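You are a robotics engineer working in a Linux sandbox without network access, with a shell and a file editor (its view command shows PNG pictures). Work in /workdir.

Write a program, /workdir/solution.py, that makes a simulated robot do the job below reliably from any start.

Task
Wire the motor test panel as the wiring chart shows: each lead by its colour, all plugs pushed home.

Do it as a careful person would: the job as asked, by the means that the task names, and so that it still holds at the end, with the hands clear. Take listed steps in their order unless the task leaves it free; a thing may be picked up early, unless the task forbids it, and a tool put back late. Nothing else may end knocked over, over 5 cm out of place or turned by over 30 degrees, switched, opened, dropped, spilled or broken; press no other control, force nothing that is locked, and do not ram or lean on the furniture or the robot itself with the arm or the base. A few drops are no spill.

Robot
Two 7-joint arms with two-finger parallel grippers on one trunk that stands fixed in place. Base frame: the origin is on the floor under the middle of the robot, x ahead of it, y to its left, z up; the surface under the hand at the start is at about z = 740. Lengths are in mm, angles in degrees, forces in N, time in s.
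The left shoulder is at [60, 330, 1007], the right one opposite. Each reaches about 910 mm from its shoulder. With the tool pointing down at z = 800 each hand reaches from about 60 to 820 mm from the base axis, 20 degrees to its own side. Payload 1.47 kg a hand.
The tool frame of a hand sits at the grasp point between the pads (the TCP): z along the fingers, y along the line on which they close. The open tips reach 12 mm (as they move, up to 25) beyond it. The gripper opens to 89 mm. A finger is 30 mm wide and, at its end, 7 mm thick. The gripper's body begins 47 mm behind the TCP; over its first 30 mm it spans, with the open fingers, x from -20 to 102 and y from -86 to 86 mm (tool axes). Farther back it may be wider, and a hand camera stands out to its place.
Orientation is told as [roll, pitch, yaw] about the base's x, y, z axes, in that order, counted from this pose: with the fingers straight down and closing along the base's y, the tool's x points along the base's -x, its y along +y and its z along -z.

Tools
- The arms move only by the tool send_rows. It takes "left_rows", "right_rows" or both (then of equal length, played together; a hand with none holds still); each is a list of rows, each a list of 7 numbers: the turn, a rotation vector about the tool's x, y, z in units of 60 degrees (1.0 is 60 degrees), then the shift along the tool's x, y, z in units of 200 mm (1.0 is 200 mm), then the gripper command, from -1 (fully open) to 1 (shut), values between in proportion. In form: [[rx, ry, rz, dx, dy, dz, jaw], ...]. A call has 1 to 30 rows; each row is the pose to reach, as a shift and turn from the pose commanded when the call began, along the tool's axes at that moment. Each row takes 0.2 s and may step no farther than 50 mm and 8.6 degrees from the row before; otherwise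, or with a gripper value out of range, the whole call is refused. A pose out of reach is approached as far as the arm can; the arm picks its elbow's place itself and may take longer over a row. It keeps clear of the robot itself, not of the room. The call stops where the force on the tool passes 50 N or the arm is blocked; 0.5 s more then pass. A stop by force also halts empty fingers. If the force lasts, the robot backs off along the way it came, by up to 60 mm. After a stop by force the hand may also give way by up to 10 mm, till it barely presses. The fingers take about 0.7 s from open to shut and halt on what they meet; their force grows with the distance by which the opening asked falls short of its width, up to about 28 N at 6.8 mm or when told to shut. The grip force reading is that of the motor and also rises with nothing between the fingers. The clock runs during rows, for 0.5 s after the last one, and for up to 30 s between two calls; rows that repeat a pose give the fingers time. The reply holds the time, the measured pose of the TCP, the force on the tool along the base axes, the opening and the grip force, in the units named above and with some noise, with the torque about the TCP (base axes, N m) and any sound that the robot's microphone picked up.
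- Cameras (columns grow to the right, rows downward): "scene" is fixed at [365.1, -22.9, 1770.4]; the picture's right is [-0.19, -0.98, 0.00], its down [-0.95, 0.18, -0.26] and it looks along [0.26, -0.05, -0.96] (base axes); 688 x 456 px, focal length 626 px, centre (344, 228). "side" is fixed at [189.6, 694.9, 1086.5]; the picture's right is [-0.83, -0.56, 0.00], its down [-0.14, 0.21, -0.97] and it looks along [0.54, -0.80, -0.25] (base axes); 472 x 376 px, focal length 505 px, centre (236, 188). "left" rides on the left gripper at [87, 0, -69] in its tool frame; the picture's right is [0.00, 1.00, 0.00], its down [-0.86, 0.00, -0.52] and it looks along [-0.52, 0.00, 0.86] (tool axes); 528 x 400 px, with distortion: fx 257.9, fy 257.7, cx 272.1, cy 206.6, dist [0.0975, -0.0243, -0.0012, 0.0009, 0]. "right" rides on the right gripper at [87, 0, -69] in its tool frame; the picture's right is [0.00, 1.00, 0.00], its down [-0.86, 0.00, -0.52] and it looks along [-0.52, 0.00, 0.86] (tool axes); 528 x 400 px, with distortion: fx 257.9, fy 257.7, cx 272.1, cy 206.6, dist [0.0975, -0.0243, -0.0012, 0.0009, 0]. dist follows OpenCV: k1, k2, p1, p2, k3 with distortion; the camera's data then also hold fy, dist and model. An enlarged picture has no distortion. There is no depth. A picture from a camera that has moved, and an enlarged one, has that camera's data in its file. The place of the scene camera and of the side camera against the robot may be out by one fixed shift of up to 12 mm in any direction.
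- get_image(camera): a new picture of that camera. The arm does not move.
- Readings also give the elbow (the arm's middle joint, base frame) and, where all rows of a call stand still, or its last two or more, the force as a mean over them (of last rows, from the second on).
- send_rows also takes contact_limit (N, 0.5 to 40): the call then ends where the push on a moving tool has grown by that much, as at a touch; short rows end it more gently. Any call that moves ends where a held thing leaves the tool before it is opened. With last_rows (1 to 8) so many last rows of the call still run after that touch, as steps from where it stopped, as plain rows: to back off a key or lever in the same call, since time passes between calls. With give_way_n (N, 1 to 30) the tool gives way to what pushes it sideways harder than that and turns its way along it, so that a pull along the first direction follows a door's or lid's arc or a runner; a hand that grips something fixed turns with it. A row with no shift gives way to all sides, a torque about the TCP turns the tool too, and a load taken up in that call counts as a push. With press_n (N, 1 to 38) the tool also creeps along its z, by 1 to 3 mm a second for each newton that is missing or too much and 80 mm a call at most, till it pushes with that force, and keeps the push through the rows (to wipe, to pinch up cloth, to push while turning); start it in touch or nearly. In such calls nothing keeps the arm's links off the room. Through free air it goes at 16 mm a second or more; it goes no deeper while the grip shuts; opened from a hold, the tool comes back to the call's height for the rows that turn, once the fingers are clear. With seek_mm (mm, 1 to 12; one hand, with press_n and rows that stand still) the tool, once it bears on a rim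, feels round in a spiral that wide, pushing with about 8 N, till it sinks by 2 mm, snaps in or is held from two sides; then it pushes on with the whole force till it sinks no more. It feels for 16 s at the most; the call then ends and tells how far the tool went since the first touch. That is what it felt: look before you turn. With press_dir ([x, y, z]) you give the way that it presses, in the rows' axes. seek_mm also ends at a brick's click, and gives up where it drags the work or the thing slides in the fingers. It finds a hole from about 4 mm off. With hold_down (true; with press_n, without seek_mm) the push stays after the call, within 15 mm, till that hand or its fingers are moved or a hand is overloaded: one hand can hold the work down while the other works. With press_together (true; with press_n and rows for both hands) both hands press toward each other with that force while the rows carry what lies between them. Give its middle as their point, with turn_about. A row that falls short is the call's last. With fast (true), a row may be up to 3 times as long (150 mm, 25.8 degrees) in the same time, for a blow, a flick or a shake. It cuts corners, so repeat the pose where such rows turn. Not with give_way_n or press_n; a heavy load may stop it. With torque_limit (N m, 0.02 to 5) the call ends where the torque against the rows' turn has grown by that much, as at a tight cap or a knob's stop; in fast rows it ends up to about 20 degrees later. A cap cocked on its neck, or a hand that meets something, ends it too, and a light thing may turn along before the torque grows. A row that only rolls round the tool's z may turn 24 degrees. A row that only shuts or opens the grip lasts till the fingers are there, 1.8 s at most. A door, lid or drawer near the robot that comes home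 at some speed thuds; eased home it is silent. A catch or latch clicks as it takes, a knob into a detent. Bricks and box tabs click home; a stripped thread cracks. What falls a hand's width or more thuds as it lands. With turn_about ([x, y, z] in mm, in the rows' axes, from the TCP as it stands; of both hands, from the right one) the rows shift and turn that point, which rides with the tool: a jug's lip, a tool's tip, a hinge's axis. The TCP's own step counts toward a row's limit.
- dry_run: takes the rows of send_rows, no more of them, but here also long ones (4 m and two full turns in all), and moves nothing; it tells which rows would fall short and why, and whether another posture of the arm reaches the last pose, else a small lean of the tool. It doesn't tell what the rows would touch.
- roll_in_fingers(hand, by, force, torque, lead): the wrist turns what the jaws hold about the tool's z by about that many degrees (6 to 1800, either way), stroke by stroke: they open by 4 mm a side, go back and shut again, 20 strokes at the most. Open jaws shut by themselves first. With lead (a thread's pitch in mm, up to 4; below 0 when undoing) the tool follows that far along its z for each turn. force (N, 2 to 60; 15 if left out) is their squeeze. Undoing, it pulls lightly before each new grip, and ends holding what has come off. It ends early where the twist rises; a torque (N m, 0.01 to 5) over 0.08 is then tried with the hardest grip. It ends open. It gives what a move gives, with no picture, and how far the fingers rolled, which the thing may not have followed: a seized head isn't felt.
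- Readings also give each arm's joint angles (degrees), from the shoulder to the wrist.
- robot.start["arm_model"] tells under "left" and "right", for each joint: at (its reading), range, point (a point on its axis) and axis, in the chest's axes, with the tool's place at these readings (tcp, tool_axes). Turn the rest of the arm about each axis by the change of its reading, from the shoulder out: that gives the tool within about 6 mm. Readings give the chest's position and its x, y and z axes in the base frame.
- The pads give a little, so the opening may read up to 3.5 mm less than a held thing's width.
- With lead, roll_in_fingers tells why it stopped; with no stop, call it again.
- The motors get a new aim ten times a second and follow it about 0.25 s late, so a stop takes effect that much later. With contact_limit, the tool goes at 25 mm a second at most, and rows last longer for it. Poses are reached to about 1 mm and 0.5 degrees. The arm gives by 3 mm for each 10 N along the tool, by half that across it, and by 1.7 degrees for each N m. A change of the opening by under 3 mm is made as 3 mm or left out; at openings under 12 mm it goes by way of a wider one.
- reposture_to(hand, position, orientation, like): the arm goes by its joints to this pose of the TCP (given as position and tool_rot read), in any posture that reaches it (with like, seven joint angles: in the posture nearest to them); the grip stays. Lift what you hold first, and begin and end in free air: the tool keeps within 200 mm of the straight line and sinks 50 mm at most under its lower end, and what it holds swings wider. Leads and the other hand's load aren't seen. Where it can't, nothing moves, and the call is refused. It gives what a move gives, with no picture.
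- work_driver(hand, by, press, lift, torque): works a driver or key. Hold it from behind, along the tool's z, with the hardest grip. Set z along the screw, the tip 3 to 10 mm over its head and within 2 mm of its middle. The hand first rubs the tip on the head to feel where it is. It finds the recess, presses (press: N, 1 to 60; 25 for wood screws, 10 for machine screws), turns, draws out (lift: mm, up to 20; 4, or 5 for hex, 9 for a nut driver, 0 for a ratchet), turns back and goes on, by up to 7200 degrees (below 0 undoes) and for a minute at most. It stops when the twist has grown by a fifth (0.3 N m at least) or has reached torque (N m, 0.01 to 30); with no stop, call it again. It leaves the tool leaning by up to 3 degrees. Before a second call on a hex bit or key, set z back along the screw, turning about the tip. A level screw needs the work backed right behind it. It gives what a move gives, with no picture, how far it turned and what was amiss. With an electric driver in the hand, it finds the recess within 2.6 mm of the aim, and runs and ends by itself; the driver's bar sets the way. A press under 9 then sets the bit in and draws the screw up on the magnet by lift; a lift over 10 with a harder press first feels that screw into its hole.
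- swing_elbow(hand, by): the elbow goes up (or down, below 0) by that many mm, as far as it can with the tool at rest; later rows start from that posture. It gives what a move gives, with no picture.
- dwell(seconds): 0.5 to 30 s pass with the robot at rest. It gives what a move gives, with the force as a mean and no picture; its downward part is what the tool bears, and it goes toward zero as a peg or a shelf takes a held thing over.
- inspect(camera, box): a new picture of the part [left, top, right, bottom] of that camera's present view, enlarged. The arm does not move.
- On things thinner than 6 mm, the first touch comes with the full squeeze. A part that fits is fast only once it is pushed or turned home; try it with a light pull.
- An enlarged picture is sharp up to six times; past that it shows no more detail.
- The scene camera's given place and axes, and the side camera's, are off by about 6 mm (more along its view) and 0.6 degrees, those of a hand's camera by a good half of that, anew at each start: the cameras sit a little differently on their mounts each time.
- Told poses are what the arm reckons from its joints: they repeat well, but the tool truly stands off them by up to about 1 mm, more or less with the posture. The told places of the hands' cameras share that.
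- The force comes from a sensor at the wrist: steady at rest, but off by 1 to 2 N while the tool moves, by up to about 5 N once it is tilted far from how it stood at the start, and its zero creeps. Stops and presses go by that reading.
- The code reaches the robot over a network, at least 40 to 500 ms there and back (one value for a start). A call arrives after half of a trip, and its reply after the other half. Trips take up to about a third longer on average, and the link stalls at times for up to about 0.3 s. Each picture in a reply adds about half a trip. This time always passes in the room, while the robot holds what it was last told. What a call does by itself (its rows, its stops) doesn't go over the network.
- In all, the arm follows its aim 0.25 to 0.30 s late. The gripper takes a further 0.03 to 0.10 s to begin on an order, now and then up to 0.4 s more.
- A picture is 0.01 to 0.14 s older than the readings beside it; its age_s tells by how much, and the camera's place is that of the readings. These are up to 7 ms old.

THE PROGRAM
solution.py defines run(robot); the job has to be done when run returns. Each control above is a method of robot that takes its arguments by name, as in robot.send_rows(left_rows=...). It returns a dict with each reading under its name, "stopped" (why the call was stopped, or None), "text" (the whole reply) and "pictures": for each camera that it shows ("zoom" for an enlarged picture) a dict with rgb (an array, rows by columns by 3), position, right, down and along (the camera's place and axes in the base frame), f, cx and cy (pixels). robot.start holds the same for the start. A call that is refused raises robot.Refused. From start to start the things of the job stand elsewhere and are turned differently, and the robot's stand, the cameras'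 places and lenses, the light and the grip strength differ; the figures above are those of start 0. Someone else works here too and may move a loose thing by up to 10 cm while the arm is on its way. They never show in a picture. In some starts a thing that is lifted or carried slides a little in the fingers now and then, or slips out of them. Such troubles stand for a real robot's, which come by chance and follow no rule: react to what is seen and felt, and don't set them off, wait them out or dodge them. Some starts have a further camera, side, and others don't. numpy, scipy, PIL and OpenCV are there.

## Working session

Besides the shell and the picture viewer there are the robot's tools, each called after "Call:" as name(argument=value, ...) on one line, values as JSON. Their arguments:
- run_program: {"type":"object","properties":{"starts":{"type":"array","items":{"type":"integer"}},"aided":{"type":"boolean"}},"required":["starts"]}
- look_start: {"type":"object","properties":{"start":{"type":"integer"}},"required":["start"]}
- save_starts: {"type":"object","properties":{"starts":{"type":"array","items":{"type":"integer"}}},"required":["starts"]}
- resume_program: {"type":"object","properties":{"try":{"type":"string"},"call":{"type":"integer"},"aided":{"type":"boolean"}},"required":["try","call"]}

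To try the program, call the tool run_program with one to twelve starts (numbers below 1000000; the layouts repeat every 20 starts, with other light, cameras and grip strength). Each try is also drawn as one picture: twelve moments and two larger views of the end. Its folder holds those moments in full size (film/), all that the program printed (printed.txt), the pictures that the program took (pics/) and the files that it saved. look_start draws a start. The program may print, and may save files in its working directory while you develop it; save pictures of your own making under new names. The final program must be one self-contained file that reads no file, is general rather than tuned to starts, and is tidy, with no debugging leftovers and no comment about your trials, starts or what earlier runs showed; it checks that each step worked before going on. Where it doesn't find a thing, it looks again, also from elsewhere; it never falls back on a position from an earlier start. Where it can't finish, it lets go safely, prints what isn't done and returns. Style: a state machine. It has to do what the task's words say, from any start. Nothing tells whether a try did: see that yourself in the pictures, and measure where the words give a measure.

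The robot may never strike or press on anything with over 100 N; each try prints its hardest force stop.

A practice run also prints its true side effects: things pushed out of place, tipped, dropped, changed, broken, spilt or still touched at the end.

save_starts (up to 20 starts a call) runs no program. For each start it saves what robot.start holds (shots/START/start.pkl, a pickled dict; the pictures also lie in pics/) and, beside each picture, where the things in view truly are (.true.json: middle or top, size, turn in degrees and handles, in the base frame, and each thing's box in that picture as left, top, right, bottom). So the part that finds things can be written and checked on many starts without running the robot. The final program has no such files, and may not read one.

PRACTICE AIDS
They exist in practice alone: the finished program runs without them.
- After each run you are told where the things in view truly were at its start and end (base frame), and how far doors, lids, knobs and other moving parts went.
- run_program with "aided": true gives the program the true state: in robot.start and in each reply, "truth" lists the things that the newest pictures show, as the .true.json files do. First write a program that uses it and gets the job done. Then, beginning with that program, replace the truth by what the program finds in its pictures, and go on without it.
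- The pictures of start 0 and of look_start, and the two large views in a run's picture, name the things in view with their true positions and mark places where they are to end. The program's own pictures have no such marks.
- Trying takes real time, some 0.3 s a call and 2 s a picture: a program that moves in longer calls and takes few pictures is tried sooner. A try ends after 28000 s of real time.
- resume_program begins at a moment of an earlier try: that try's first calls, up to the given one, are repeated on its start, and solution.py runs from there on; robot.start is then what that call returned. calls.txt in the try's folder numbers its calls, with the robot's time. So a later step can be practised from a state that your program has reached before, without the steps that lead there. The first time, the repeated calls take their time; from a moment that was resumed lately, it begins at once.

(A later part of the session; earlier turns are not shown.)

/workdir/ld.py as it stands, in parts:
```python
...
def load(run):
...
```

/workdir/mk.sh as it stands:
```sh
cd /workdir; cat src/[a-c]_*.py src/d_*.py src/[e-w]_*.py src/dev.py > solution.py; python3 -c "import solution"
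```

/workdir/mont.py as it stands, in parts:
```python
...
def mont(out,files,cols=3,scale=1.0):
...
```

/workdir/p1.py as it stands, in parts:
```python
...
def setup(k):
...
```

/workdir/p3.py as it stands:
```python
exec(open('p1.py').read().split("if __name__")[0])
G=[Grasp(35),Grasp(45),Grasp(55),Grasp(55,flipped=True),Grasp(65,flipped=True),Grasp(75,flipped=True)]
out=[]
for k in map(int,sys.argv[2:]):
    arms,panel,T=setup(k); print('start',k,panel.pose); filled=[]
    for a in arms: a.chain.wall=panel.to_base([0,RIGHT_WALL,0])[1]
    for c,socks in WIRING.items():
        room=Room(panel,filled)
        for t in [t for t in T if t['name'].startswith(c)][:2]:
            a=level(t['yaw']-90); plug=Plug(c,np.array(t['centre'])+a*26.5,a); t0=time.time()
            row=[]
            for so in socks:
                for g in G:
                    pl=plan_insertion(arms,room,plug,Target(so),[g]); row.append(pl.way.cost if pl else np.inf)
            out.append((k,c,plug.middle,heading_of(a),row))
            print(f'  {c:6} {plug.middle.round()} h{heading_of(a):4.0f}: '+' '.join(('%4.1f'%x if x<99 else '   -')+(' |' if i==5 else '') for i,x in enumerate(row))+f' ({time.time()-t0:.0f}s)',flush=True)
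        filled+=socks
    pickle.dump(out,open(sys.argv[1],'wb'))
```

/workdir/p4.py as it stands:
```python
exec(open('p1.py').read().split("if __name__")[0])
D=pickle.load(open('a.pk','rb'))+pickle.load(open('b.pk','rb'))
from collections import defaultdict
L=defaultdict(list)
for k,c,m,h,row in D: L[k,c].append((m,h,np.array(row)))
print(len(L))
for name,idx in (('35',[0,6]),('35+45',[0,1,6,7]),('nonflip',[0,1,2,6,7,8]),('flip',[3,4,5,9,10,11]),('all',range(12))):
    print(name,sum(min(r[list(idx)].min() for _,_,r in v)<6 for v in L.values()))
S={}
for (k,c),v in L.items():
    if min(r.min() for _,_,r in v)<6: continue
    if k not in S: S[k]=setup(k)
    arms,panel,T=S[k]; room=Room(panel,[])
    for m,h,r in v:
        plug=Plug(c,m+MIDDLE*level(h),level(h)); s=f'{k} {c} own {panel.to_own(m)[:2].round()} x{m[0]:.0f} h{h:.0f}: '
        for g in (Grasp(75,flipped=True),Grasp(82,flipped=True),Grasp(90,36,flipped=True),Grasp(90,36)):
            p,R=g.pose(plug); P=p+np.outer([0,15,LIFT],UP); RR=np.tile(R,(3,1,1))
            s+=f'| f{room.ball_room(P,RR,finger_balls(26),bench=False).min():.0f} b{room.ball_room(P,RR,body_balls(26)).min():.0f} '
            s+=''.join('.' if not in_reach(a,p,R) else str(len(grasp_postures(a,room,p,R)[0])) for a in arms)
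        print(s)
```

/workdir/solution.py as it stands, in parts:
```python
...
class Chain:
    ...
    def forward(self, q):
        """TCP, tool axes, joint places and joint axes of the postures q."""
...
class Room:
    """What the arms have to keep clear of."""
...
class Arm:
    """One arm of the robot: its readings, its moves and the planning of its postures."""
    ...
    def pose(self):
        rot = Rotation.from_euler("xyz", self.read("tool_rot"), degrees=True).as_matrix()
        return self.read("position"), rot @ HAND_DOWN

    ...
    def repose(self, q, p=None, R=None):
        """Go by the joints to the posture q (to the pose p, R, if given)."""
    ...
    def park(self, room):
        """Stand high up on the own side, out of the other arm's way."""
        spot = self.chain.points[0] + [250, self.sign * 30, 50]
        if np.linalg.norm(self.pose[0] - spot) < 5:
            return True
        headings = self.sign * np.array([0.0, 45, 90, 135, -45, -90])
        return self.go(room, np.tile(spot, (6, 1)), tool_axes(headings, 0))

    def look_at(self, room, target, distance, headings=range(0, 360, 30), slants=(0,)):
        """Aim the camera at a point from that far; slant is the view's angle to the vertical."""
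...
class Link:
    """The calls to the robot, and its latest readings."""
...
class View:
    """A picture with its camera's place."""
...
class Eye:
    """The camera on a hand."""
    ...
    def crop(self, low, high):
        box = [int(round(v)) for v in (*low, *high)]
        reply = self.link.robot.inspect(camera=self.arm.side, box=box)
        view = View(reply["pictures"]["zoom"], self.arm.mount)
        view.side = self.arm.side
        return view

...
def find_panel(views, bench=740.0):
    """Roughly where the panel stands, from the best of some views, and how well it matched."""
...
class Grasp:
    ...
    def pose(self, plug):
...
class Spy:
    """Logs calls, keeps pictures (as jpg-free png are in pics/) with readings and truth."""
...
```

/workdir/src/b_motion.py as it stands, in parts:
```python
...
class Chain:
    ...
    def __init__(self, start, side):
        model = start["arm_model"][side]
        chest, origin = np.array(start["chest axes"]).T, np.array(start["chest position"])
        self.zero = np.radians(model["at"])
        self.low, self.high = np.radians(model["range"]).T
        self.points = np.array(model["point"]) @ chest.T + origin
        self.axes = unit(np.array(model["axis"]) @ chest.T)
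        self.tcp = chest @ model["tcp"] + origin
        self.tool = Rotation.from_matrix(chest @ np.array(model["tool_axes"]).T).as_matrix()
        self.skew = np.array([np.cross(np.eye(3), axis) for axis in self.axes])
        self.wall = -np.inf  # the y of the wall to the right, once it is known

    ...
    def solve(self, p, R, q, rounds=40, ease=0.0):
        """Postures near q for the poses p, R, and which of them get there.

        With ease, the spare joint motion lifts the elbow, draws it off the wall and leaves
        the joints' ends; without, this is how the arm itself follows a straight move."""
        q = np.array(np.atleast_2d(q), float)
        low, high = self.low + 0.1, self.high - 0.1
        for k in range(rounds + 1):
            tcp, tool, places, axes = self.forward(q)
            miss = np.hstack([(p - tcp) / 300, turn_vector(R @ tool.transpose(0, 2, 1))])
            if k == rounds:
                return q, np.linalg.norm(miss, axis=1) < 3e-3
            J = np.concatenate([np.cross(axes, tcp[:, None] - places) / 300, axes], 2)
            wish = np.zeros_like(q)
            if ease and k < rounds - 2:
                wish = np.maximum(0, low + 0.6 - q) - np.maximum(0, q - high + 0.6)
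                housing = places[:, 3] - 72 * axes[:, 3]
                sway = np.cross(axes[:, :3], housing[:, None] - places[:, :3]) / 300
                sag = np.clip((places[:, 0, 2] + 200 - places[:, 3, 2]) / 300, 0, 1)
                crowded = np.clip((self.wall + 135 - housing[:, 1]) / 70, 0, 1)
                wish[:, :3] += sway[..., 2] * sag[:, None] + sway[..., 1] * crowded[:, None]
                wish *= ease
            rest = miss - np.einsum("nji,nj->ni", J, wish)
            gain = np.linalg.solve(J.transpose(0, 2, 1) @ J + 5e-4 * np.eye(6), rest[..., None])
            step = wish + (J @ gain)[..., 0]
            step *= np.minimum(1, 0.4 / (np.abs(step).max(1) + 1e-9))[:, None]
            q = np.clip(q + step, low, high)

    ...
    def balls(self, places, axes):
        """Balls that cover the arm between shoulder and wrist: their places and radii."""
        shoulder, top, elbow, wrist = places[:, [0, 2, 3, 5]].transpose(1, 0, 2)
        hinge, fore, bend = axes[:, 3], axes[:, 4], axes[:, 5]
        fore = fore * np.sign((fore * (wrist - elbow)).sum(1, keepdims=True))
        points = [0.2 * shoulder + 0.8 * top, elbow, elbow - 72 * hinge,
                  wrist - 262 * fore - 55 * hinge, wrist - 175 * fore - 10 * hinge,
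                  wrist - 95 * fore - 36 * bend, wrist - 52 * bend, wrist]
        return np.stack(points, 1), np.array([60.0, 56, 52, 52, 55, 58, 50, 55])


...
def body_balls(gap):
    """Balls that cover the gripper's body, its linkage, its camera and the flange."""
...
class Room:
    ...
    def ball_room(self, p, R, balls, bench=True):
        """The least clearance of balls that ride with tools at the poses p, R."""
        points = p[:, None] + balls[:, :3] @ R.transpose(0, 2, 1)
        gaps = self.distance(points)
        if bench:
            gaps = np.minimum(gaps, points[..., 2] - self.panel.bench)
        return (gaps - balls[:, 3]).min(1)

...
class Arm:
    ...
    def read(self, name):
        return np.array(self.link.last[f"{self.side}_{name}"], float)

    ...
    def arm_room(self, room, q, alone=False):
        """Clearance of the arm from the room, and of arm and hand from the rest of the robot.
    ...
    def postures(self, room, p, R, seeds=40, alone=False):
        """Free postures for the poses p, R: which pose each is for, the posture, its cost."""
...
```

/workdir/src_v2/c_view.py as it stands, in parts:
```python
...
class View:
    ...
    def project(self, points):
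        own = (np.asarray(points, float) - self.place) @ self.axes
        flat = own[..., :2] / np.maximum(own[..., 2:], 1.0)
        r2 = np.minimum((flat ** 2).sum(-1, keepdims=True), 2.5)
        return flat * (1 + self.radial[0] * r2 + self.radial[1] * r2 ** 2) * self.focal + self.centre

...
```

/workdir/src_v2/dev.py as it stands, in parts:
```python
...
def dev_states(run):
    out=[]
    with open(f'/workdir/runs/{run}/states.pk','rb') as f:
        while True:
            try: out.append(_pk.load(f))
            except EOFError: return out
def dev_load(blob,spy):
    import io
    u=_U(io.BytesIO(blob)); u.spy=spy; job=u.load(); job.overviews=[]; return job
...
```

View /workdir/v/m.png

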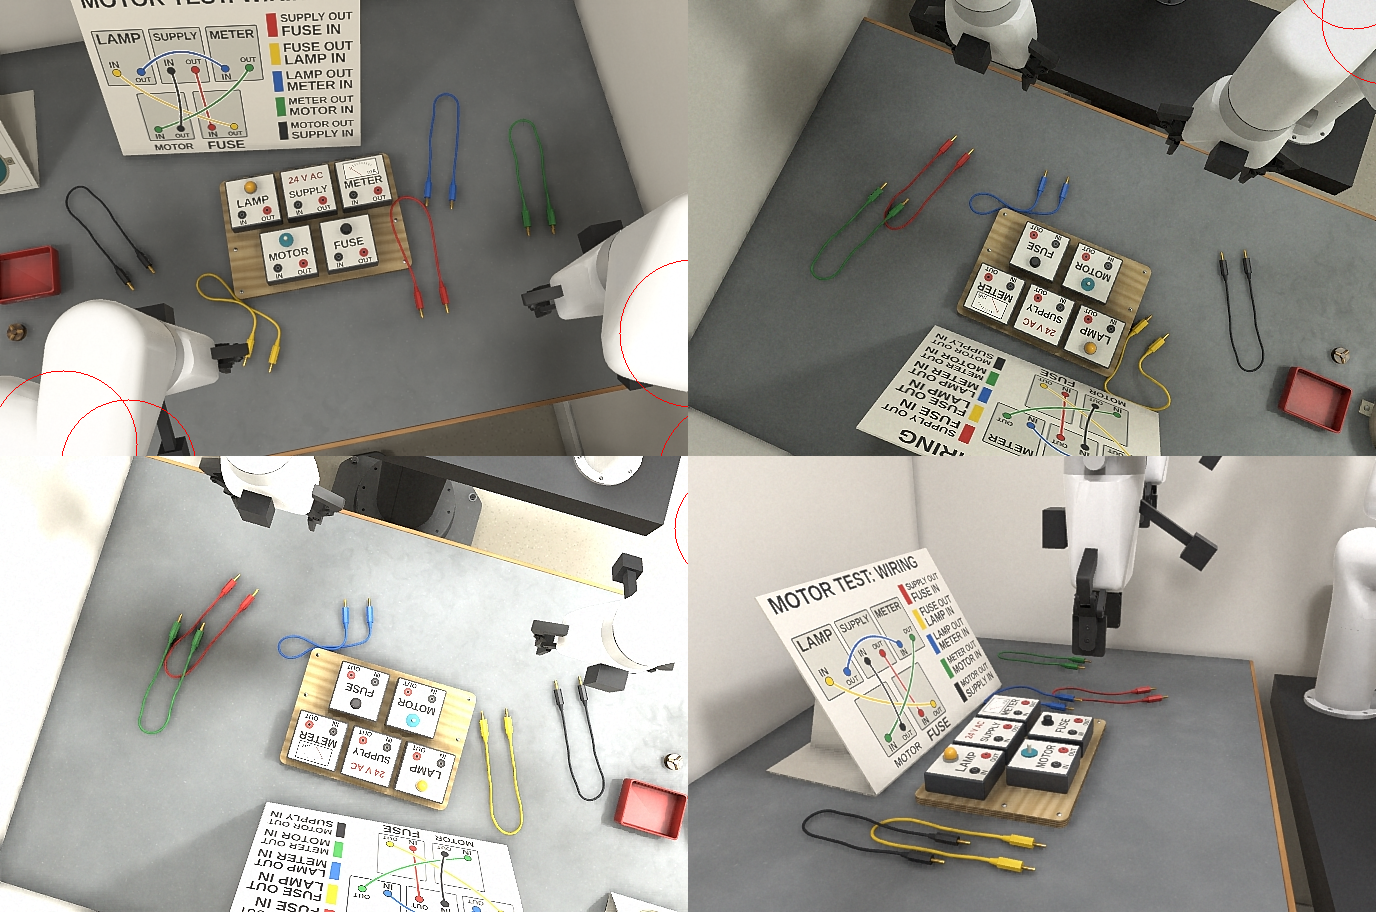

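```bash
cd /workdir && cat > src/x_arm.py <<'E'
def run(robot):
    robot=Spy(robot); link=Link(robot)
    L,R=Arm(link,'left'),Arm(link,'right'); L.other,R.other=R,L
    panel=find_panel([View(p) for p in link.last['pictures'].values()])[0]; room=Room(panel); print(panel.pose)
    E=Eye(R)
    for q in ([25,45,0,75,0,40,0],[40,30,0,60,0,40,90]):
        R.park(room)
        print(L.repose(np.radians(q)),L.pose[0],np.degrees(L.joints))
        pl=L.chain.forward(L.joints)[2][0]
        robot.get_image(camera='scene')
        mid=(pl[3]+pl[5])/2
        for hs,sl in (((-60,-90,-120),(80,70)),((-90,-120,-150),(40,50))):
            if R.look_at(room,mid,430,hs,sl): E.crop([0,0],E.size)
E
sh mk.sh; cat src/x_arm.py >> solution.py
```

```text
(no output)
```

Call:
run_program(starts=[0], aided=true)

```text
start 0: the program ran to its end; ended at 20 s after 13 calls; force stops 0; side effects: none; picture: runs/017_start0/film.png
truly, at the start (base frame, mm): red lead middle [609.0, -195.0, 750.0]; red plug middle [498.0, -177.0, 746.0], turned -90.0 degrees; red plug middle [498.0, -220.0, 746.0], turned -90.0 degrees; yellow lead middle [553.0, 120.0, 743.0]; yellow plug middle [474.0, 112.0, 746.0], turned -114.0 degrees; yellow plug middle [456.0, 73.0, 746.0], turned -114.0 degrees; blue lead middle [785.0, -288.0, 743.0]; blue plug middle [684.0, -234.0, 746.0], turned -107.0 degrees; blue plug middle [671.0, -275.0, 746.0], turned -107.0 degrees; green lead middle [710.0, -423.0, 743.0]; green plug middle [601.0, -389.0, 746.0], turned -96.0 degrees; green plug middle [596.0, -432.0, 746.0], turned -96.0 degrees; black lead middle [738.0, 336.0, 743.0]; black plug middle [630.0, 299.0, 746.0], turned -60.0 degrees; black plug middle [651.0, 262.0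, 746.0], turned -60.0 degrees
truly, at the end (base frame, mm): red lead middle [609.0, -195.0, 750.0]; red plug middle [498.0, -177.0, 746.0], turned -90.0 degrees; red plug middle [498.0, -220.0, 746.0], turned -90.0 degrees; yellow lead middle [553.0, 120.0, 743.0]; yellow plug middle [474.0, 112.0, 746.0], turned -114.0 degrees; yellow plug middle [456.0, 73.0, 746.0], turned -114.0 degrees; blue lead middle [785.0, -288.0, 743.0]; blue plug middle [684.0, -234.0, 746.0], turned -107.0 degrees; blue plug middle [671.0, -275.0, 746.0], turned -107.0 degrees; green lead middle [710.0, -423.0, 743.0]; green plug middle [601.0, -389.0, 746.0], turned -96.0 degrees; green plug middle [596.0, -432.0, 746.0], turned -96.0 degrees; black lead middle [738.0, 336.0, 743.0]; black plug middle [630.0, 299.0, 746.0], turned -60.0 degrees; black plug middle [651.0, 262.0, 746.0], turned -60.0 degrees
[642. -27. 785.   0.]
True [726.8  19.  867.2] [25.  44.9  0.  75.1  0.1 39.8  0. ]
True [ 651.6 -166.6 1211.9] [41.8 29.9 -2.9 60.3  2.4 39.7 88.8]
```

```bash
cd /workdir && cat > t1.py <<'E'
exec(open('p1.py').read().split("if __name__")[0])
ims=[]; arms,panel,T=setup(0); arm=arms[0]
for s in load('017_start0')[1:]:
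    v=View(s); im=v.rgb[:,:,::-1].copy()
    p,R,pl,ax=arm.chain.forward(np.radians(s['read']['left_joint angles'])); B,r=arm.chain.balls(pl,ax)
    for b,rr in zip(B[0],r):
        d=(b-v.place)@v.axes[:,2]
        if d>50: cv2.circle(im,tuple(int(x) for x in v.project(b)),int(rr*v.focal[0]/d),(0,0,255),1)
    ims.append(im)
mont('v/m.png',ims,3,0.8)
E
python3 t1.py
```

```text
(no output)
```

View /workdir/v/m.png

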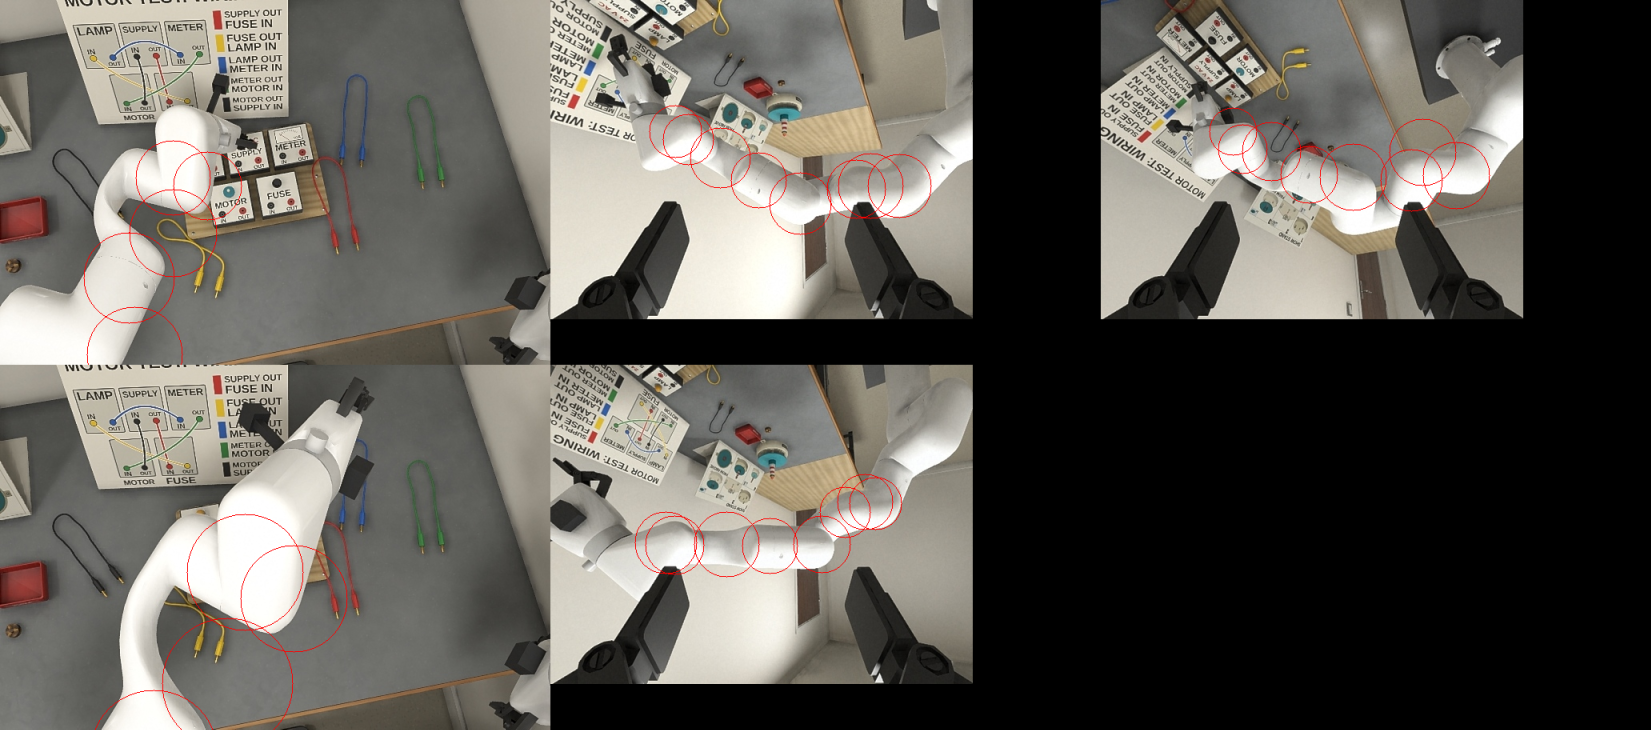

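```bash
cd /workdir && python3 - <<'E'
s=open('src/b_motion.py').read()
s=s.replace("""        hinge, fore, bend = axes[:, 3], axes[:, 4], axes[:, 5]
        fore = fore * np.sign((fore * (wrist - elbow)).sum(1, keepdims=True))
""","""        hinge, fore, bend = self.mirror * axes[:, 3:6].transpose(1, 0, 2)
""")
s=s.replace("""        self.wall = -np.inf""","""        self.mirror = np.sign(self.axes[4] @ (self.points[5] - self.points[3]))
        self.wall = -np.inf""")
s=s.replace("housing = places[:, 3] - 72 * axes[:, 3]","housing = places[:, 3] - 72 * self.mirror * axes[:, 3]")
open('src/b_motion.py','w').write(s)
E
python3 t1.py; sed -i 's/^G=.*/G=[Grasp(35),Grasp(45),Grasp(55),Grasp(55,flipped=True),Grasp(68,flipped=True),Grasp(82,flipped=True)]/' p3.py
(OMP_NUM_THREADS=1 timeout 560 python3 p3.py a.pk 0 1 2 3 4 5 6 7 8 9 > a.out 2>&1 &  OMP_NUM_THREADS=1 timeout 560 python3 p3.py b.pk 10 11 12 13 14 15 16 17 18 19 > b.out 2>&1; wait); python3 p4.py
```

```text
100
35 47
35+45 64
nonflip 82
flip 82
all 87
0 black own [ -7. 330.] x633 h-150: | f52 b22 1.| f54 b27 3.| f52 b30 3.| f52 b37 1.
0 black own [ 14. 294.] x654 h-150: | f85 b28 2.| f85 b38 2.| f79 b40 2.| f79 b40 2.
0 blue own [  47. -205.] x687 h163: | f33 b-11 ..| f33 b3 .3| f35 b14 .3| f35 b32 .2
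0 blue own [  34. -246.] x674 h163: | f69 b1 .3| f69 b15 .3| f63 b26 .3| f63 b40 .2
4 blue own [  58. -171.] x648 h-179: | f3 b-26 .3| f3 b-11 .3| f3 b0 .3| f3 b0 .3
4 blue own [  59. -214.] x649 h-179: | f41 b-27 .3| f41 b-12 .3| f41 b-1 .2| f41 b37 .3
4 yellow own [ 66. 216.] x656 h-176: | f43 b-33 1.| f43 b-18 3.| f36 b-7 3.| f36 b38 2.
4 yellow own [ 69. 173.] x659 h-177: | f4 b-36 ..| f4 b-21 3.| f5 b-10 3.| f5 b2 3.
5 red own [  32. -245.] x572 h-176: | f71 b-2 .3| f71 b13 .3| f67 b24 .3| f67 b40 .3
5 red own [  35. -288.] x575 h-176: | f71 b-5 .2| f71 b10 .3| f64 b21 .3| f64 b40 .3
9 blue own [  37. -197.] x627 h159: | f25 b0 .3| f25 b14 .3| f28 b25 .3| f28 b25 .2
9 blue own [  22. -237.] x612 h159: | f65 b14 .2| f65 b28 .3| f67 b39 .3| f67 b40 .3
11 blue own [  66. -169.] x656 h-148: | f-2 b-17 ..| f-2 b-4 .3| f-6 b-0 .3| f-6 b-0 .2
11 blue own [  89. -204.] x679 h-147: | f17 b-37 ..| f17 b-24 .3| f11 b-13 .2| f11 b24 .1
12 yellow own [ 66. 207.] x606 h149: | f36 b-18 3.| f36 b-4 3.| f32 b6 3.| f32 b32 3.
12 yellow own [ 44. 170.] x584 h149: | f-1 b-2 3.| f-1 b-1 3.| f-5 b0 3.| f-5 b0 3.
13 black own [ 63. 254.] x603 h-180: | f47 b-30 1.| f46 b-16 3.| f40 b-4 3.| f40 b40 3.
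13 black own [ 48. 214.] x588 h-180: | f41 b-17 3.| f41 b-2 3.| f41 b9 3.| f41 b37 3.
17 yellow own [ 30. 204.] x670 h-155: | f32 b10 3.| f32 b23 3.| f35 b33 3.| f35 b33 3.
17 yellow own [ 48. 165.] x688 h-155: | f-5 b-7 ..| f-7 b-2 2.| f-4 b-0 3.| f-4 b-0 3.
18 yellow own [ 42. 226.] x632 h-167: | f53 b-9 2.| f52 b6 3.| f54 b17 3.| f54 b40 3.
18 yellow own [ 52. 184.] x642 h-167: | f13 b-18 3.| f13 b-3 3.| f15 b8 2.| f15 b11 3.
19 black own [ 37. 350.] x627 h-174: | f32 b-6 0.| f33 b8 2.| f32 b11 3.| f32 b11 2.
19 black own [ 41. 307.] x631 h-174: | f65 b-10 1.| f65 b5 2.| f58 b16 2.| f58 b40 2.
19 blue own [  81. -184.] x671 h167: | f13 b-44 ..| f13 b-30 .2| f15 b-18 .3| f15 b11 .2
19 blue own [  71. -226.] x661 h167: | f36 b-35 .3| f36 b-20 .2| f30 b-9 .2| f30 b38 .2
```

View /workdir/v/m.png

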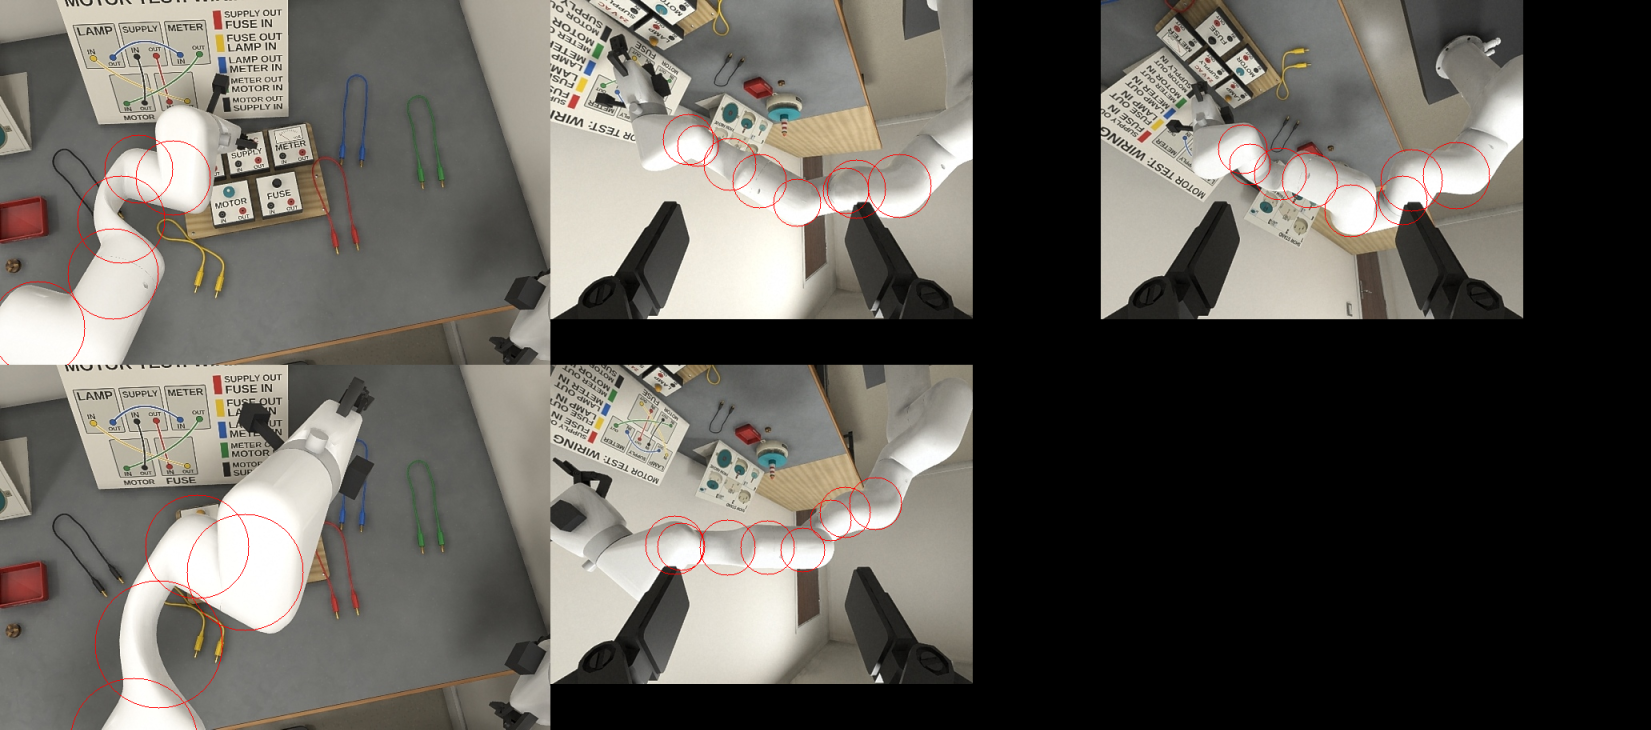

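```bash
cd /workdir && cat > t1.py <<'E'
import glob,re,numpy as np
for f in sorted(glob.glob('runs/016*/log.txt')):
    L=open(f).read().split('\n'); errs=[]; prev={}
    for i,l in enumerate(L):
        m=re.match(r'(\d+) t=\S+ (\w+) (\w) .* q\[(.*?)\]',l)
        if 'REFUSED' in l: print('  ',f[9:16],l[:150],'| after',L[i-1][:150])
        if not m: continue
        q=np.array(m[4].split(),float)
        e=re.search(r'like_err (\d+)',l)
        if e:
            errs.append(int(e[1]))
            if int(e[1])>12: print('  ',f[9:16],'from',prev.get(m[3]),l[:230])
        prev[m[3]]=q
    print(f,len(errs),np.percentile(errs,[50,90,99]))
E
python3 t1.py | cut -c1-330; grep -h "hole from" runs/016*/printed.txt | tr '\n' ' '; grep -h "probe" runs/016*/printed.txt | awk '{print $2,$3}' | sort | uniq -c
```

```text
   start0/ from [ -6. -12.  27.  92. -11. 107. -12.] 750 t=1128.1 repo r [495.0, -170.2, 974.1] [-1.1, -8.7, 129.0] F[-0.1  0.7  0.6] g25.5 q[ 17   0  -1 115   9  67  64] el[ 112 -315 1300] like_err 13  
runs/016_start0/log.txt 252 [1. 3. 7.]
runs/016_start1/log.txt 202 [1. 4. 7.]
   start12    REFUSED reposture_to it found no way there; nothing moved | after 145 t=200.1 send r [512.3, -255.7, 1006.5] [0.1, -10.8, 66.9] F[ 0.1 -0.3 -1.1] g11.7 q[ 67 -15 -57 120  -4  62 125] el[  82 -390 1298] {'contact_limi
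   start12    REFUSED reposture_to it found no way there; nothing moved | after 146 t=207.4 send r [560.8, -128.2, 917.4] [-0.3, -28.1, 72.6] F[ 0.1 -0.4 -1.1] g11.7 q[ 72  16 -60 120  53  49  87] el[ 136 -246 1282] {'contact_limi
   start12    REFUSED reposture_to it found no way there; nothing moved | after 1799 t=2521.3 send r [463.4, -155.4, 923.9] [-0.2, 21.1, 129.4] F[-0.8 -1.  -3. ] g11.7 q[ 90  -8 -56 131 -34  56 104] el[ 103 -341 1301] {'contact_li
runs/016_start12/log.txt 220 [1. 5. 8.]
   start2/    REFUSED reposture_to it found no way there; nothing moved | after 560 t=992.3 send l [355.0, 66.4, 980.8] [0.0, 30.8, 60.0] F[0.3 0.4 0.6] g26.0 q[-84  34 119 135   1  58 -83] el[ 120  468 1264]  
   start2/    REFUSED reposture_to it found no way there; nothing moved | after 583 t=1022.9 send l [329.7, 88.8, 980.0] [-0.1, 31.0, 59.9] F[0.4 0.5 0.7] g25.6 q[-90  42 123 141  -4  60 -78] el[ 104  505 1243]  
runs/016_start2/log.txt 236 [1. 4. 7.]
   start7/ from [ 121.   57. -149.  138.   25.   95.    6.] 331 t=480.5 repo r [569.1, -339.8, 1243.2] [57.2, -1.0, -167.0] F[ 0.4  1.9 -1.5] g25.6 q[ 88  27 -88  84 -29  84 -11] el[ 117 -197 1267] like_err 28  
   start7/    REFUSED reposture_to it found no way there; nothing moved | after 331 t=480.5 repo r [569.1, -339.8, 1243.2] [57.2, -1.0, -167.0] F[ 0.4  1.9 -1.5] g25.6 q[ 88  27 -88  84 -29  84 -11] el[ 117 -197 1267] like_err 28 
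   start7/    REFUSED reposture_to it found no way there; nothing moved | after 591 t=842.9 send r [487.9, -55.1, 999.5] [0.0, -35.1, -44.9] F[ 1.2  2.8 -0.5] g11.5 q[-18  17  72 108 -52  80 -64] el[ 170 -313 1283] {'contact_limit
   start7/    REFUSED reposture_to it found no way there; nothing moved | after 1078 t=1610.4 send r [568.5, -223.7, 981.1] [0.2, 30.9, 30.1] F[-0.8 -0.4 -0.2] g26.5 q[-132  -58  106   57   35  120  138] el[ 269 -172 1148]  
   start7/ from [ 122.   56. -150.  138.   25.   95. -128.] 1273 t=1847.2 repo r [283.8, -463.2, 1061.7] [-14.3, -28.7, -97.5] F[-0.3  5.2  2.2] g25.9 q[ 107   58 -135  137    5   87 -123] el[  30  -99 1192] like_err 37  ['stops so far: 1, the hardest at 70 N', 'stopped (right hand): the f
runs/016_start7/log.txt 252 [2.   4.9  9.49]
   start9/ from [ -2. -45.  -3. 139.  -2.  86. -94.] 17 t=30.2 repo r [428.6, -146.9, 1232.2] [39.1, 20.5, -167.1] F[-0.6 -0.5 -0.3] g88.8 q[-41 -36  61  95 -10  89  12] el[ -23 -196 1259] like_err 17  
   start9/    REFUSED reposture_to it found no way there; nothing moved | after 385 t=624.9 send r [571.8, -86.3, 916.0] [-0.9, -35.1, -14.2] F[-0.8 -0.6 -0.3] g11.5 q[ -89  -20  117  125  -21   23 -114] el[ 104 -207 1275] {'conta
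   start9/    REFUSED reposture_to it found no way there; nothing moved | after 526 t=814.8 send l [389.6, 168.5, 980.5] [-0.1, 31.0, -180.0] F[-0.1  0.3 -0.5] g25.6 q[-85  62 134 153 -71  76  82] el[ 119  568 1177]  
runs/016_start9/log.txt 250 [1.   4.   7.02]
   hole from 5: [-0.3 -0.5 -0.3]    hole from 1: [-0.3 -1.1 -0.3]    hole from 0: [0. 0. 0.]    hole from 0: [0. 0. 0.]    hole from 4: [ 0.1 -0.1 -0. ]    hole from 3: [-0.3  0.  -0. ]    hole from 2: [-0.5 -0.4  0.2]    hole from 0: [0. 0. 0.]    hole from 2: [-0.4 -0.2  0.2]    hole from 2: [-0.1 -0.4  0.1]    hole from 4: [ 1.7  0.2 -0.1]    hole from 3: [ 1.5 -0.5  0.2]    hole from 3: [ 1.6 -0.5  0.4]    hole from 3: [ 0.1 -0.   1.2]    hole from 2: [-0.5  0.5 -0.1]    hole from 1: [ 0.4 -0.6  0.2]    hole from 2: [1.9 0.3 0.3]    hole from 1: [ 0.6  0.5 -0.1]    hole from 3: [ 0.2  0.  -0.1]    hole from 3: [ 0.7  0.3 -0.3]    hole from 3: [-0.5  0.   0.3]    hole from 2: [-0.5 -1.3  0.5]    hole from 2: [-0.5 -1.1  0.6]    hole from 1: [ 0.   0.5 -0.1]    hole from 3: [-0.7  0.3 -0.5]    hole from 5: [ 0.1 -0.7 -0.1]    hole from 3: [-0.8  0.  -0.5]    hole from 2: [-0.  -0.8  0.2]    hole from 1: [-0.4  0.1 -0.2]    hole from 4: [-0.4 -0.3 -0.3]    hole from 4: [-0.3 -0.3  0. ]    hole from 1: [ 0.3 -0.4  0.3]    hole from 2: [-0.3  0.1  0.3]    hole from 1: [0.7 0.2 0.3]    hole from 2: [-0.8 -0.1  0.7]       3 -1.3 -2:
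      3 -1.3 2:
     11 -2.6 0:
      3 -3.9 -2:
      3 -3.9 2:
      3 -5.2 0:
     95 0 0:
      4 1.3 -2:
      3 1.3 2:
     19 2.6 0:
      3 3.9 -2:
      4 3.9 2:
      3 5.2 0:
```

```bash
cd /workdir && grep -nE "^(126[89]|127[0-6]) " runs/016_start7/log.txt | cut -c1-420; head -c 600 runs/016_start7/calls.txt; grep -E "^ *(127[1-4])\b" runs/016_start7/calls.txt | cut -c1-400; grep -h "stops so far" runs/016*/log.txt | cut -c1-400 | head; grep -nE "^(32[89]|33[0-3]) " runs/016_start7/log.txt | cut -c1-300;  grep -E "^ *(33[0-3])\b" runs/016_start7/calls.txt | cut -c1-400
```

```text
1271:1268 t=1839.6 send l [442.7, 124.2, 827.2] [-0.1, 49.3, 0.2] F[-0.5  1.4  0.4] g25.9 q[ -22   63   62   85  -22  102 -134] el[ 329  391 1118] {'contact_limit': 5} 
1272:1269 inspect {'camera': 'left', 'box': [133, 197, 324, 341]} [TAKE]
1273:1270 t=1842.5 repo l [417.8, 259.4, 1000.1] [2.3, 33.6, 40.2] F[-0.8  1.5  0.5] g25.9 q[-76  61 105 111 -25 100 -98] el[ 170  560 1161] like_err 0  
1274:1271 t=1844.3 repo l [309.5, 360.3, 1056.7] [0.0, 0.0, 90.0] F[-0.3  0.   0.9] g25.9 q[-128   61  147  137  -29   98  -60] el[ -60  533 1189] like_err 2  
1275:1272 t=1845.7 send r [310.0, -360.0, 1057.1] [-0.1, 0.1, -89.9] F[-0.1  1.2  1.1] g26.5 q[ 122   56 -150  138   25   95 -128] el[ -33 -130 1207]  
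1276:1273 t=1847.2 repo r [283.8, -463.2, 1061.7] [-14.3, -28.7, -97.5] F[-0.3  5.2  2.2] g25.9 q[ 107   58 -135  137    5   87 -123] el[  30  -99 1192] like_err 37  ['stops so far: 1, the hardest at 70 N', 'stopped (right hand): the force on the tool passed its limit at 70 N (the readings are from after the stop); t']
1277:1274 t=1848.4 repo r [310.6, -359.3, 1057.0] [-0.2, -0.4, -90.0] F[0.1 1.5 1.4] g26.5 q[ 122   56 -150  138   24   94 -128] el[ -34 -131 1207] like_err 2  ['stops so far: 1, the hardest at 70 N']
1278:1275 t=1850.2 repo l [449.0, 134.0, 980.6] [0.3, 30.6, 90.0] F[-0.4  0.8  0.6] g25.9 q[-81  55 109 133 -31  55 -45] el[ 145  550 1188] like_err 1  ['stops so far: 1, the hardest at 70 N']
1279:1276 t=1851.6 send l [449.5, 133.7, 981.2] [-0.1, 31.1, 90.2] F[-1.   0.7  0.5] g88.7 q[-81  56 109 134 -31  54 -44] el[ 144  552 1187]  ['stops so far: 1, the hardest at 70 N']
1 0.1 s get_image
2 0.2 s get_image
3 2.8 s reposture_to
4 4.6 s reposture_to
5 6.9 s reposture_to
6 9.2 s reposture_to
7 11.4 s reposture_to
8 11.5 s inspect
9 13.5 s reposture_to
10 13.6 s inspect
11 16.0 s reposture_to
12 18.2 s reposture_to
13 18.3 s inspect
14 20.9 s reposture_to
15 21.0 s inspect
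16 23.8 s reposture_to
17 26.9 s reposture_to
18 27.0 s inspect
19 29.6 s reposture_to
20 29.8 s inspect
21 32.5 s reposture_to
22 32.7 s inspect
23 35.1 s reposture_to
24 35.2 s inspect
25 35.4 s inspect
26 35.5 s inspect
27 35.7 s inspect
28 39.6 s reposture_to
29 41.2 s reposture_to
30 41.4 s1271 1844.3 s reposture_to
1272 1845.7 s send_rows
1273 1847.2 s reposture_to
1274 1848.4 s reposture_to
941 t=1649.7 send r [489.4, 141.2, 840.9] [-1.3, -36.1, 90.5] F[-1.8 -3.  21.7] g7.6 q[ 77  36 -41 105  80  46  77] el[ 141 -137 1219]  ['heard: snap', 'stops so far: 1, the hardest at 50 N', 'stopped in row 4 (right hand): the force on the tool passed its limit at 50 N (the readings are from after the']
942 t=1651.6 send r [490.3, 142.3, 856.8] [-1.5, -36.2, 90.6] F[ 0.  -0.6 -0.6] g7.1 q[ 77  35 -42 105  78  46  79] el[ 138 -143 1225]  ['heard: pop', 'stops so far: 1, the hardest at 50 N']
943 t=1653.1 send r [490.3, 142.1, 858.8] [-1.4, -36.1, 90.5] F[-0.1 -0.5 -0.9] g7.1 q[ 77  35 -42 105  77  46  79] el[ 138 -143 1225]  ['stops so far: 1, the hardest at 50 N']
944 t=1654.6 send r [490.4, 143.5, 862.0] [-1.4, -36.2, 90.5] F[-0.  -0.7 -1.1] g7.1 q[ 78  35 -42 105  77  46  80] el[ 137 -144 1226]  ['stops so far: 1, the hardest at 50 N']
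945 t=1656.0 send r [491.2, 144.0, 865.5] [-1.4, -36.2, 90.5] F[-0.1 -0.8 -1.1] g7.1 q[ 78  34 -42 104  76  47  80] el[ 137 -145 1227]  ['stops so far: 1, the hardest at 50 N']
946 t=1657.5 send r [491.9, 144.5, 868.7] [-1.4, -36.1, 90.5] F[-0.1 -0.7 -1.1] g7.1 q[ 78  34 -42 104  76  47  81] el[ 137 -145 1227]  ['stops so far: 1, the hardest at 50 N']
947 t=1659.0 send r [492.2, 145.6, 872.1] [-1.4, -36.1, 90.5] F[ 0.  -0.8 -1. ] g7.1 q[ 78  34 -42 104  75  47  81] el[ 137 -146 1228]  ['stops so far: 1, the hardest at 50 N']
949 t=1661.2 send r [492.2, 145.6, 872.0] [-1.4, -36.2, 90.5] F[-0.  -0.8 -1. ] g23.2 q[ 78  34 -42 104  75  47  81] el[ 137 -146 1228]  ['stops so far: 1, the hardest at 50 N']
950 t=1664.3 send r [489.5, 122.6, 849.0] [-1.4, -36.2, 90.5] F[-0.  -0.5 -0.5] g23.2 q[ 76  33 -41 108  78  46  76] el[ 140 -149 1230] {'contact_limit': 5} ['stops so far: 1, the hardest at 50 N']
951 t=1665.8 send r [489.4, 122.4, 849.0] [-1.3, -36.1, 90.5] F[-0.1 -0.6 -0.3] g7.1 q[ 76  33 -41 108  78  46  76] el[ 140 -149 1230]  ['stops so far: 1, the hardest at 50 N']
328:328 inspect {'camera': 'left', 'box': [179, 197, 267, 264]} [FIND]
329:329 t=477.4 repo l [309.9, 360.6, 1057.1] [0.1, 0.3, 89.9] F[-0.2  0.6  1.3] g88.7 q[ 10 -46 -11 139  -8  87 -88] el[-112  369 1247] like_err 0  
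330:330 t=478.4 send r [310.1, -359.9, 1056.5] [0.0, 0.0, 134.9] F[ 0.2 -0.3  0.2] g25.6 q[ 121   57 -149  138   25   95    6] el[ -30 -126 1204]  
331:331 t=480.5 repo r [569.1, -339.8, 1243.2] [57.2, -1.0, -167.0] F[ 0.4  1.9 -1.5] g25.6 q[ 88  27 -88  84 -29  84 -11] el[ 117 -197 1267] like_err 28  
333:332 t=482.6 repo r [309.6, -360.0, 1056.7] [-0.3, -0.1, 135.1] F[ 0.1 -0.3  0.3] g25.6 q[ 122   57 -150  138   25   95    6] el[ -33 -129 1206] like_err 4  
334:333 t=484.5 repo l [516.4, 257.8, 980.3] [0.0, 30.9, 119.9] F[-0.7  0.2  0.6] g88.7 q[ 20 -12 -20 134  32  46 -80] el[  52  352 1304] like_err 0  
330 478.4 s send_rows
331 480.5 s reposture_to
332 482.6 s reposture_to
333 484.5 s reposture_to
```

```bash
cd /workdir && cat > t1.py <<'E'
import sys,glob,pickle
exec(''.join(open(f).read() for f in sorted(glob.glob('/workdir/src_v2/[a-w]_*.py')) if 'dev' not in f)+open('src_v2/dev.py').read())
S=dev_states('016_start7')
print([(n,s) for n,s,b in S if 1255<n<1280])
blob=[b for n,s,b in S if n==1269 and s=='TAKE'][0]
job=dev_load(blob,None); c=job.course; arm=c.arm
job.link.last['left_joint angles']=[-128,61,147,137,-29,98,-60]; job.link.last['right_finger_gap']=26.5
print(arm.side,np.degrees(arm.joints),np.degrees(c.way.postures[0]),c.way.places[0])
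k,route=arm.route(job.room,c.way.postures[:1],np.zeros(1)); print(np.degrees(route))
a=arm.joints
for s in np.linspace(0,1,11):
    q=a+s*(route[0]-a); p,R,_,_=arm.chain.forward(q); print(np.degrees(q).round(),p[0],job.room.ball_room(p,R,body_balls(26)),arm.arm_room(job.room,q))
E
python3 t1.py
```

```text
[(1257, 'FIND'), (1257, 'CHOOSE'), (1257, 'FIND'), (1264, 'PLAN'), (1264, 'TAKE'), (1269, 'PLAN'), (1269, 'TAKE'), (1274, 'FIND')]
right [ 121.8   56.3 -149.9  137.5   24.8   94.6 -128.4] [  34.2   28.1   17.2  106.9  -12.8   45.9 -121.9] [424.7  94.8 816.2]
[[  75.5   64.7 -106.7  136.8  -32.    69.6 -113.7]
 [  34.2   28.1   17.2  106.9  -12.8   45.9 -121.9]]
[ 122.   56. -150.  138.   25.   95. -128.] [ 310.3 -359.7 1056.8] [59.5] [77.9]
[ 117.   57. -146.  137.   19.   92. -127.] [ 303.6 -393.  1053. ] [40.2] [85.]
[ 113.   58. -141.  137.   13.   90. -125.] [ 295.6 -424.8 1053.9] [22.3] [90.9]
[ 108.   59. -137.  137.    8.   87. -124.] [ 287.  -454.5 1058.9] [6.] [95.]
[ 103.   60. -133.  137.    2.   85. -123.] [ 279.  -481.7 1067.4] [-10.1] [97.1]
[  99.   61. -128.  137.   -4.   82. -121.] [ 272.4 -506.2 1078.1] [-34.2] [97.]
[  94.   61. -124.  137.   -9.   80. -120.] [ 267.9 -528.3 1090.2] [-56.2] [94.3]
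[  89.   62. -120.  137.  -15.   77. -118.] [ 266.2 -548.2 1102.2] [-76.5] [89.]
[  85.   63. -115.  137.  -21.   75. -117.] [ 267.5 -566.7 1113.1] [-95.4] [81.]
[  80.   64. -111.  137.  -26.   72. -115.] [ 271.7 -584.3 1121.5] [-113.6] [70.3]
[  75.   65. -107.  137.  -32.   70. -114.] [ 278.5 -601.8 1126.4] [-131.6] [57.2]
```

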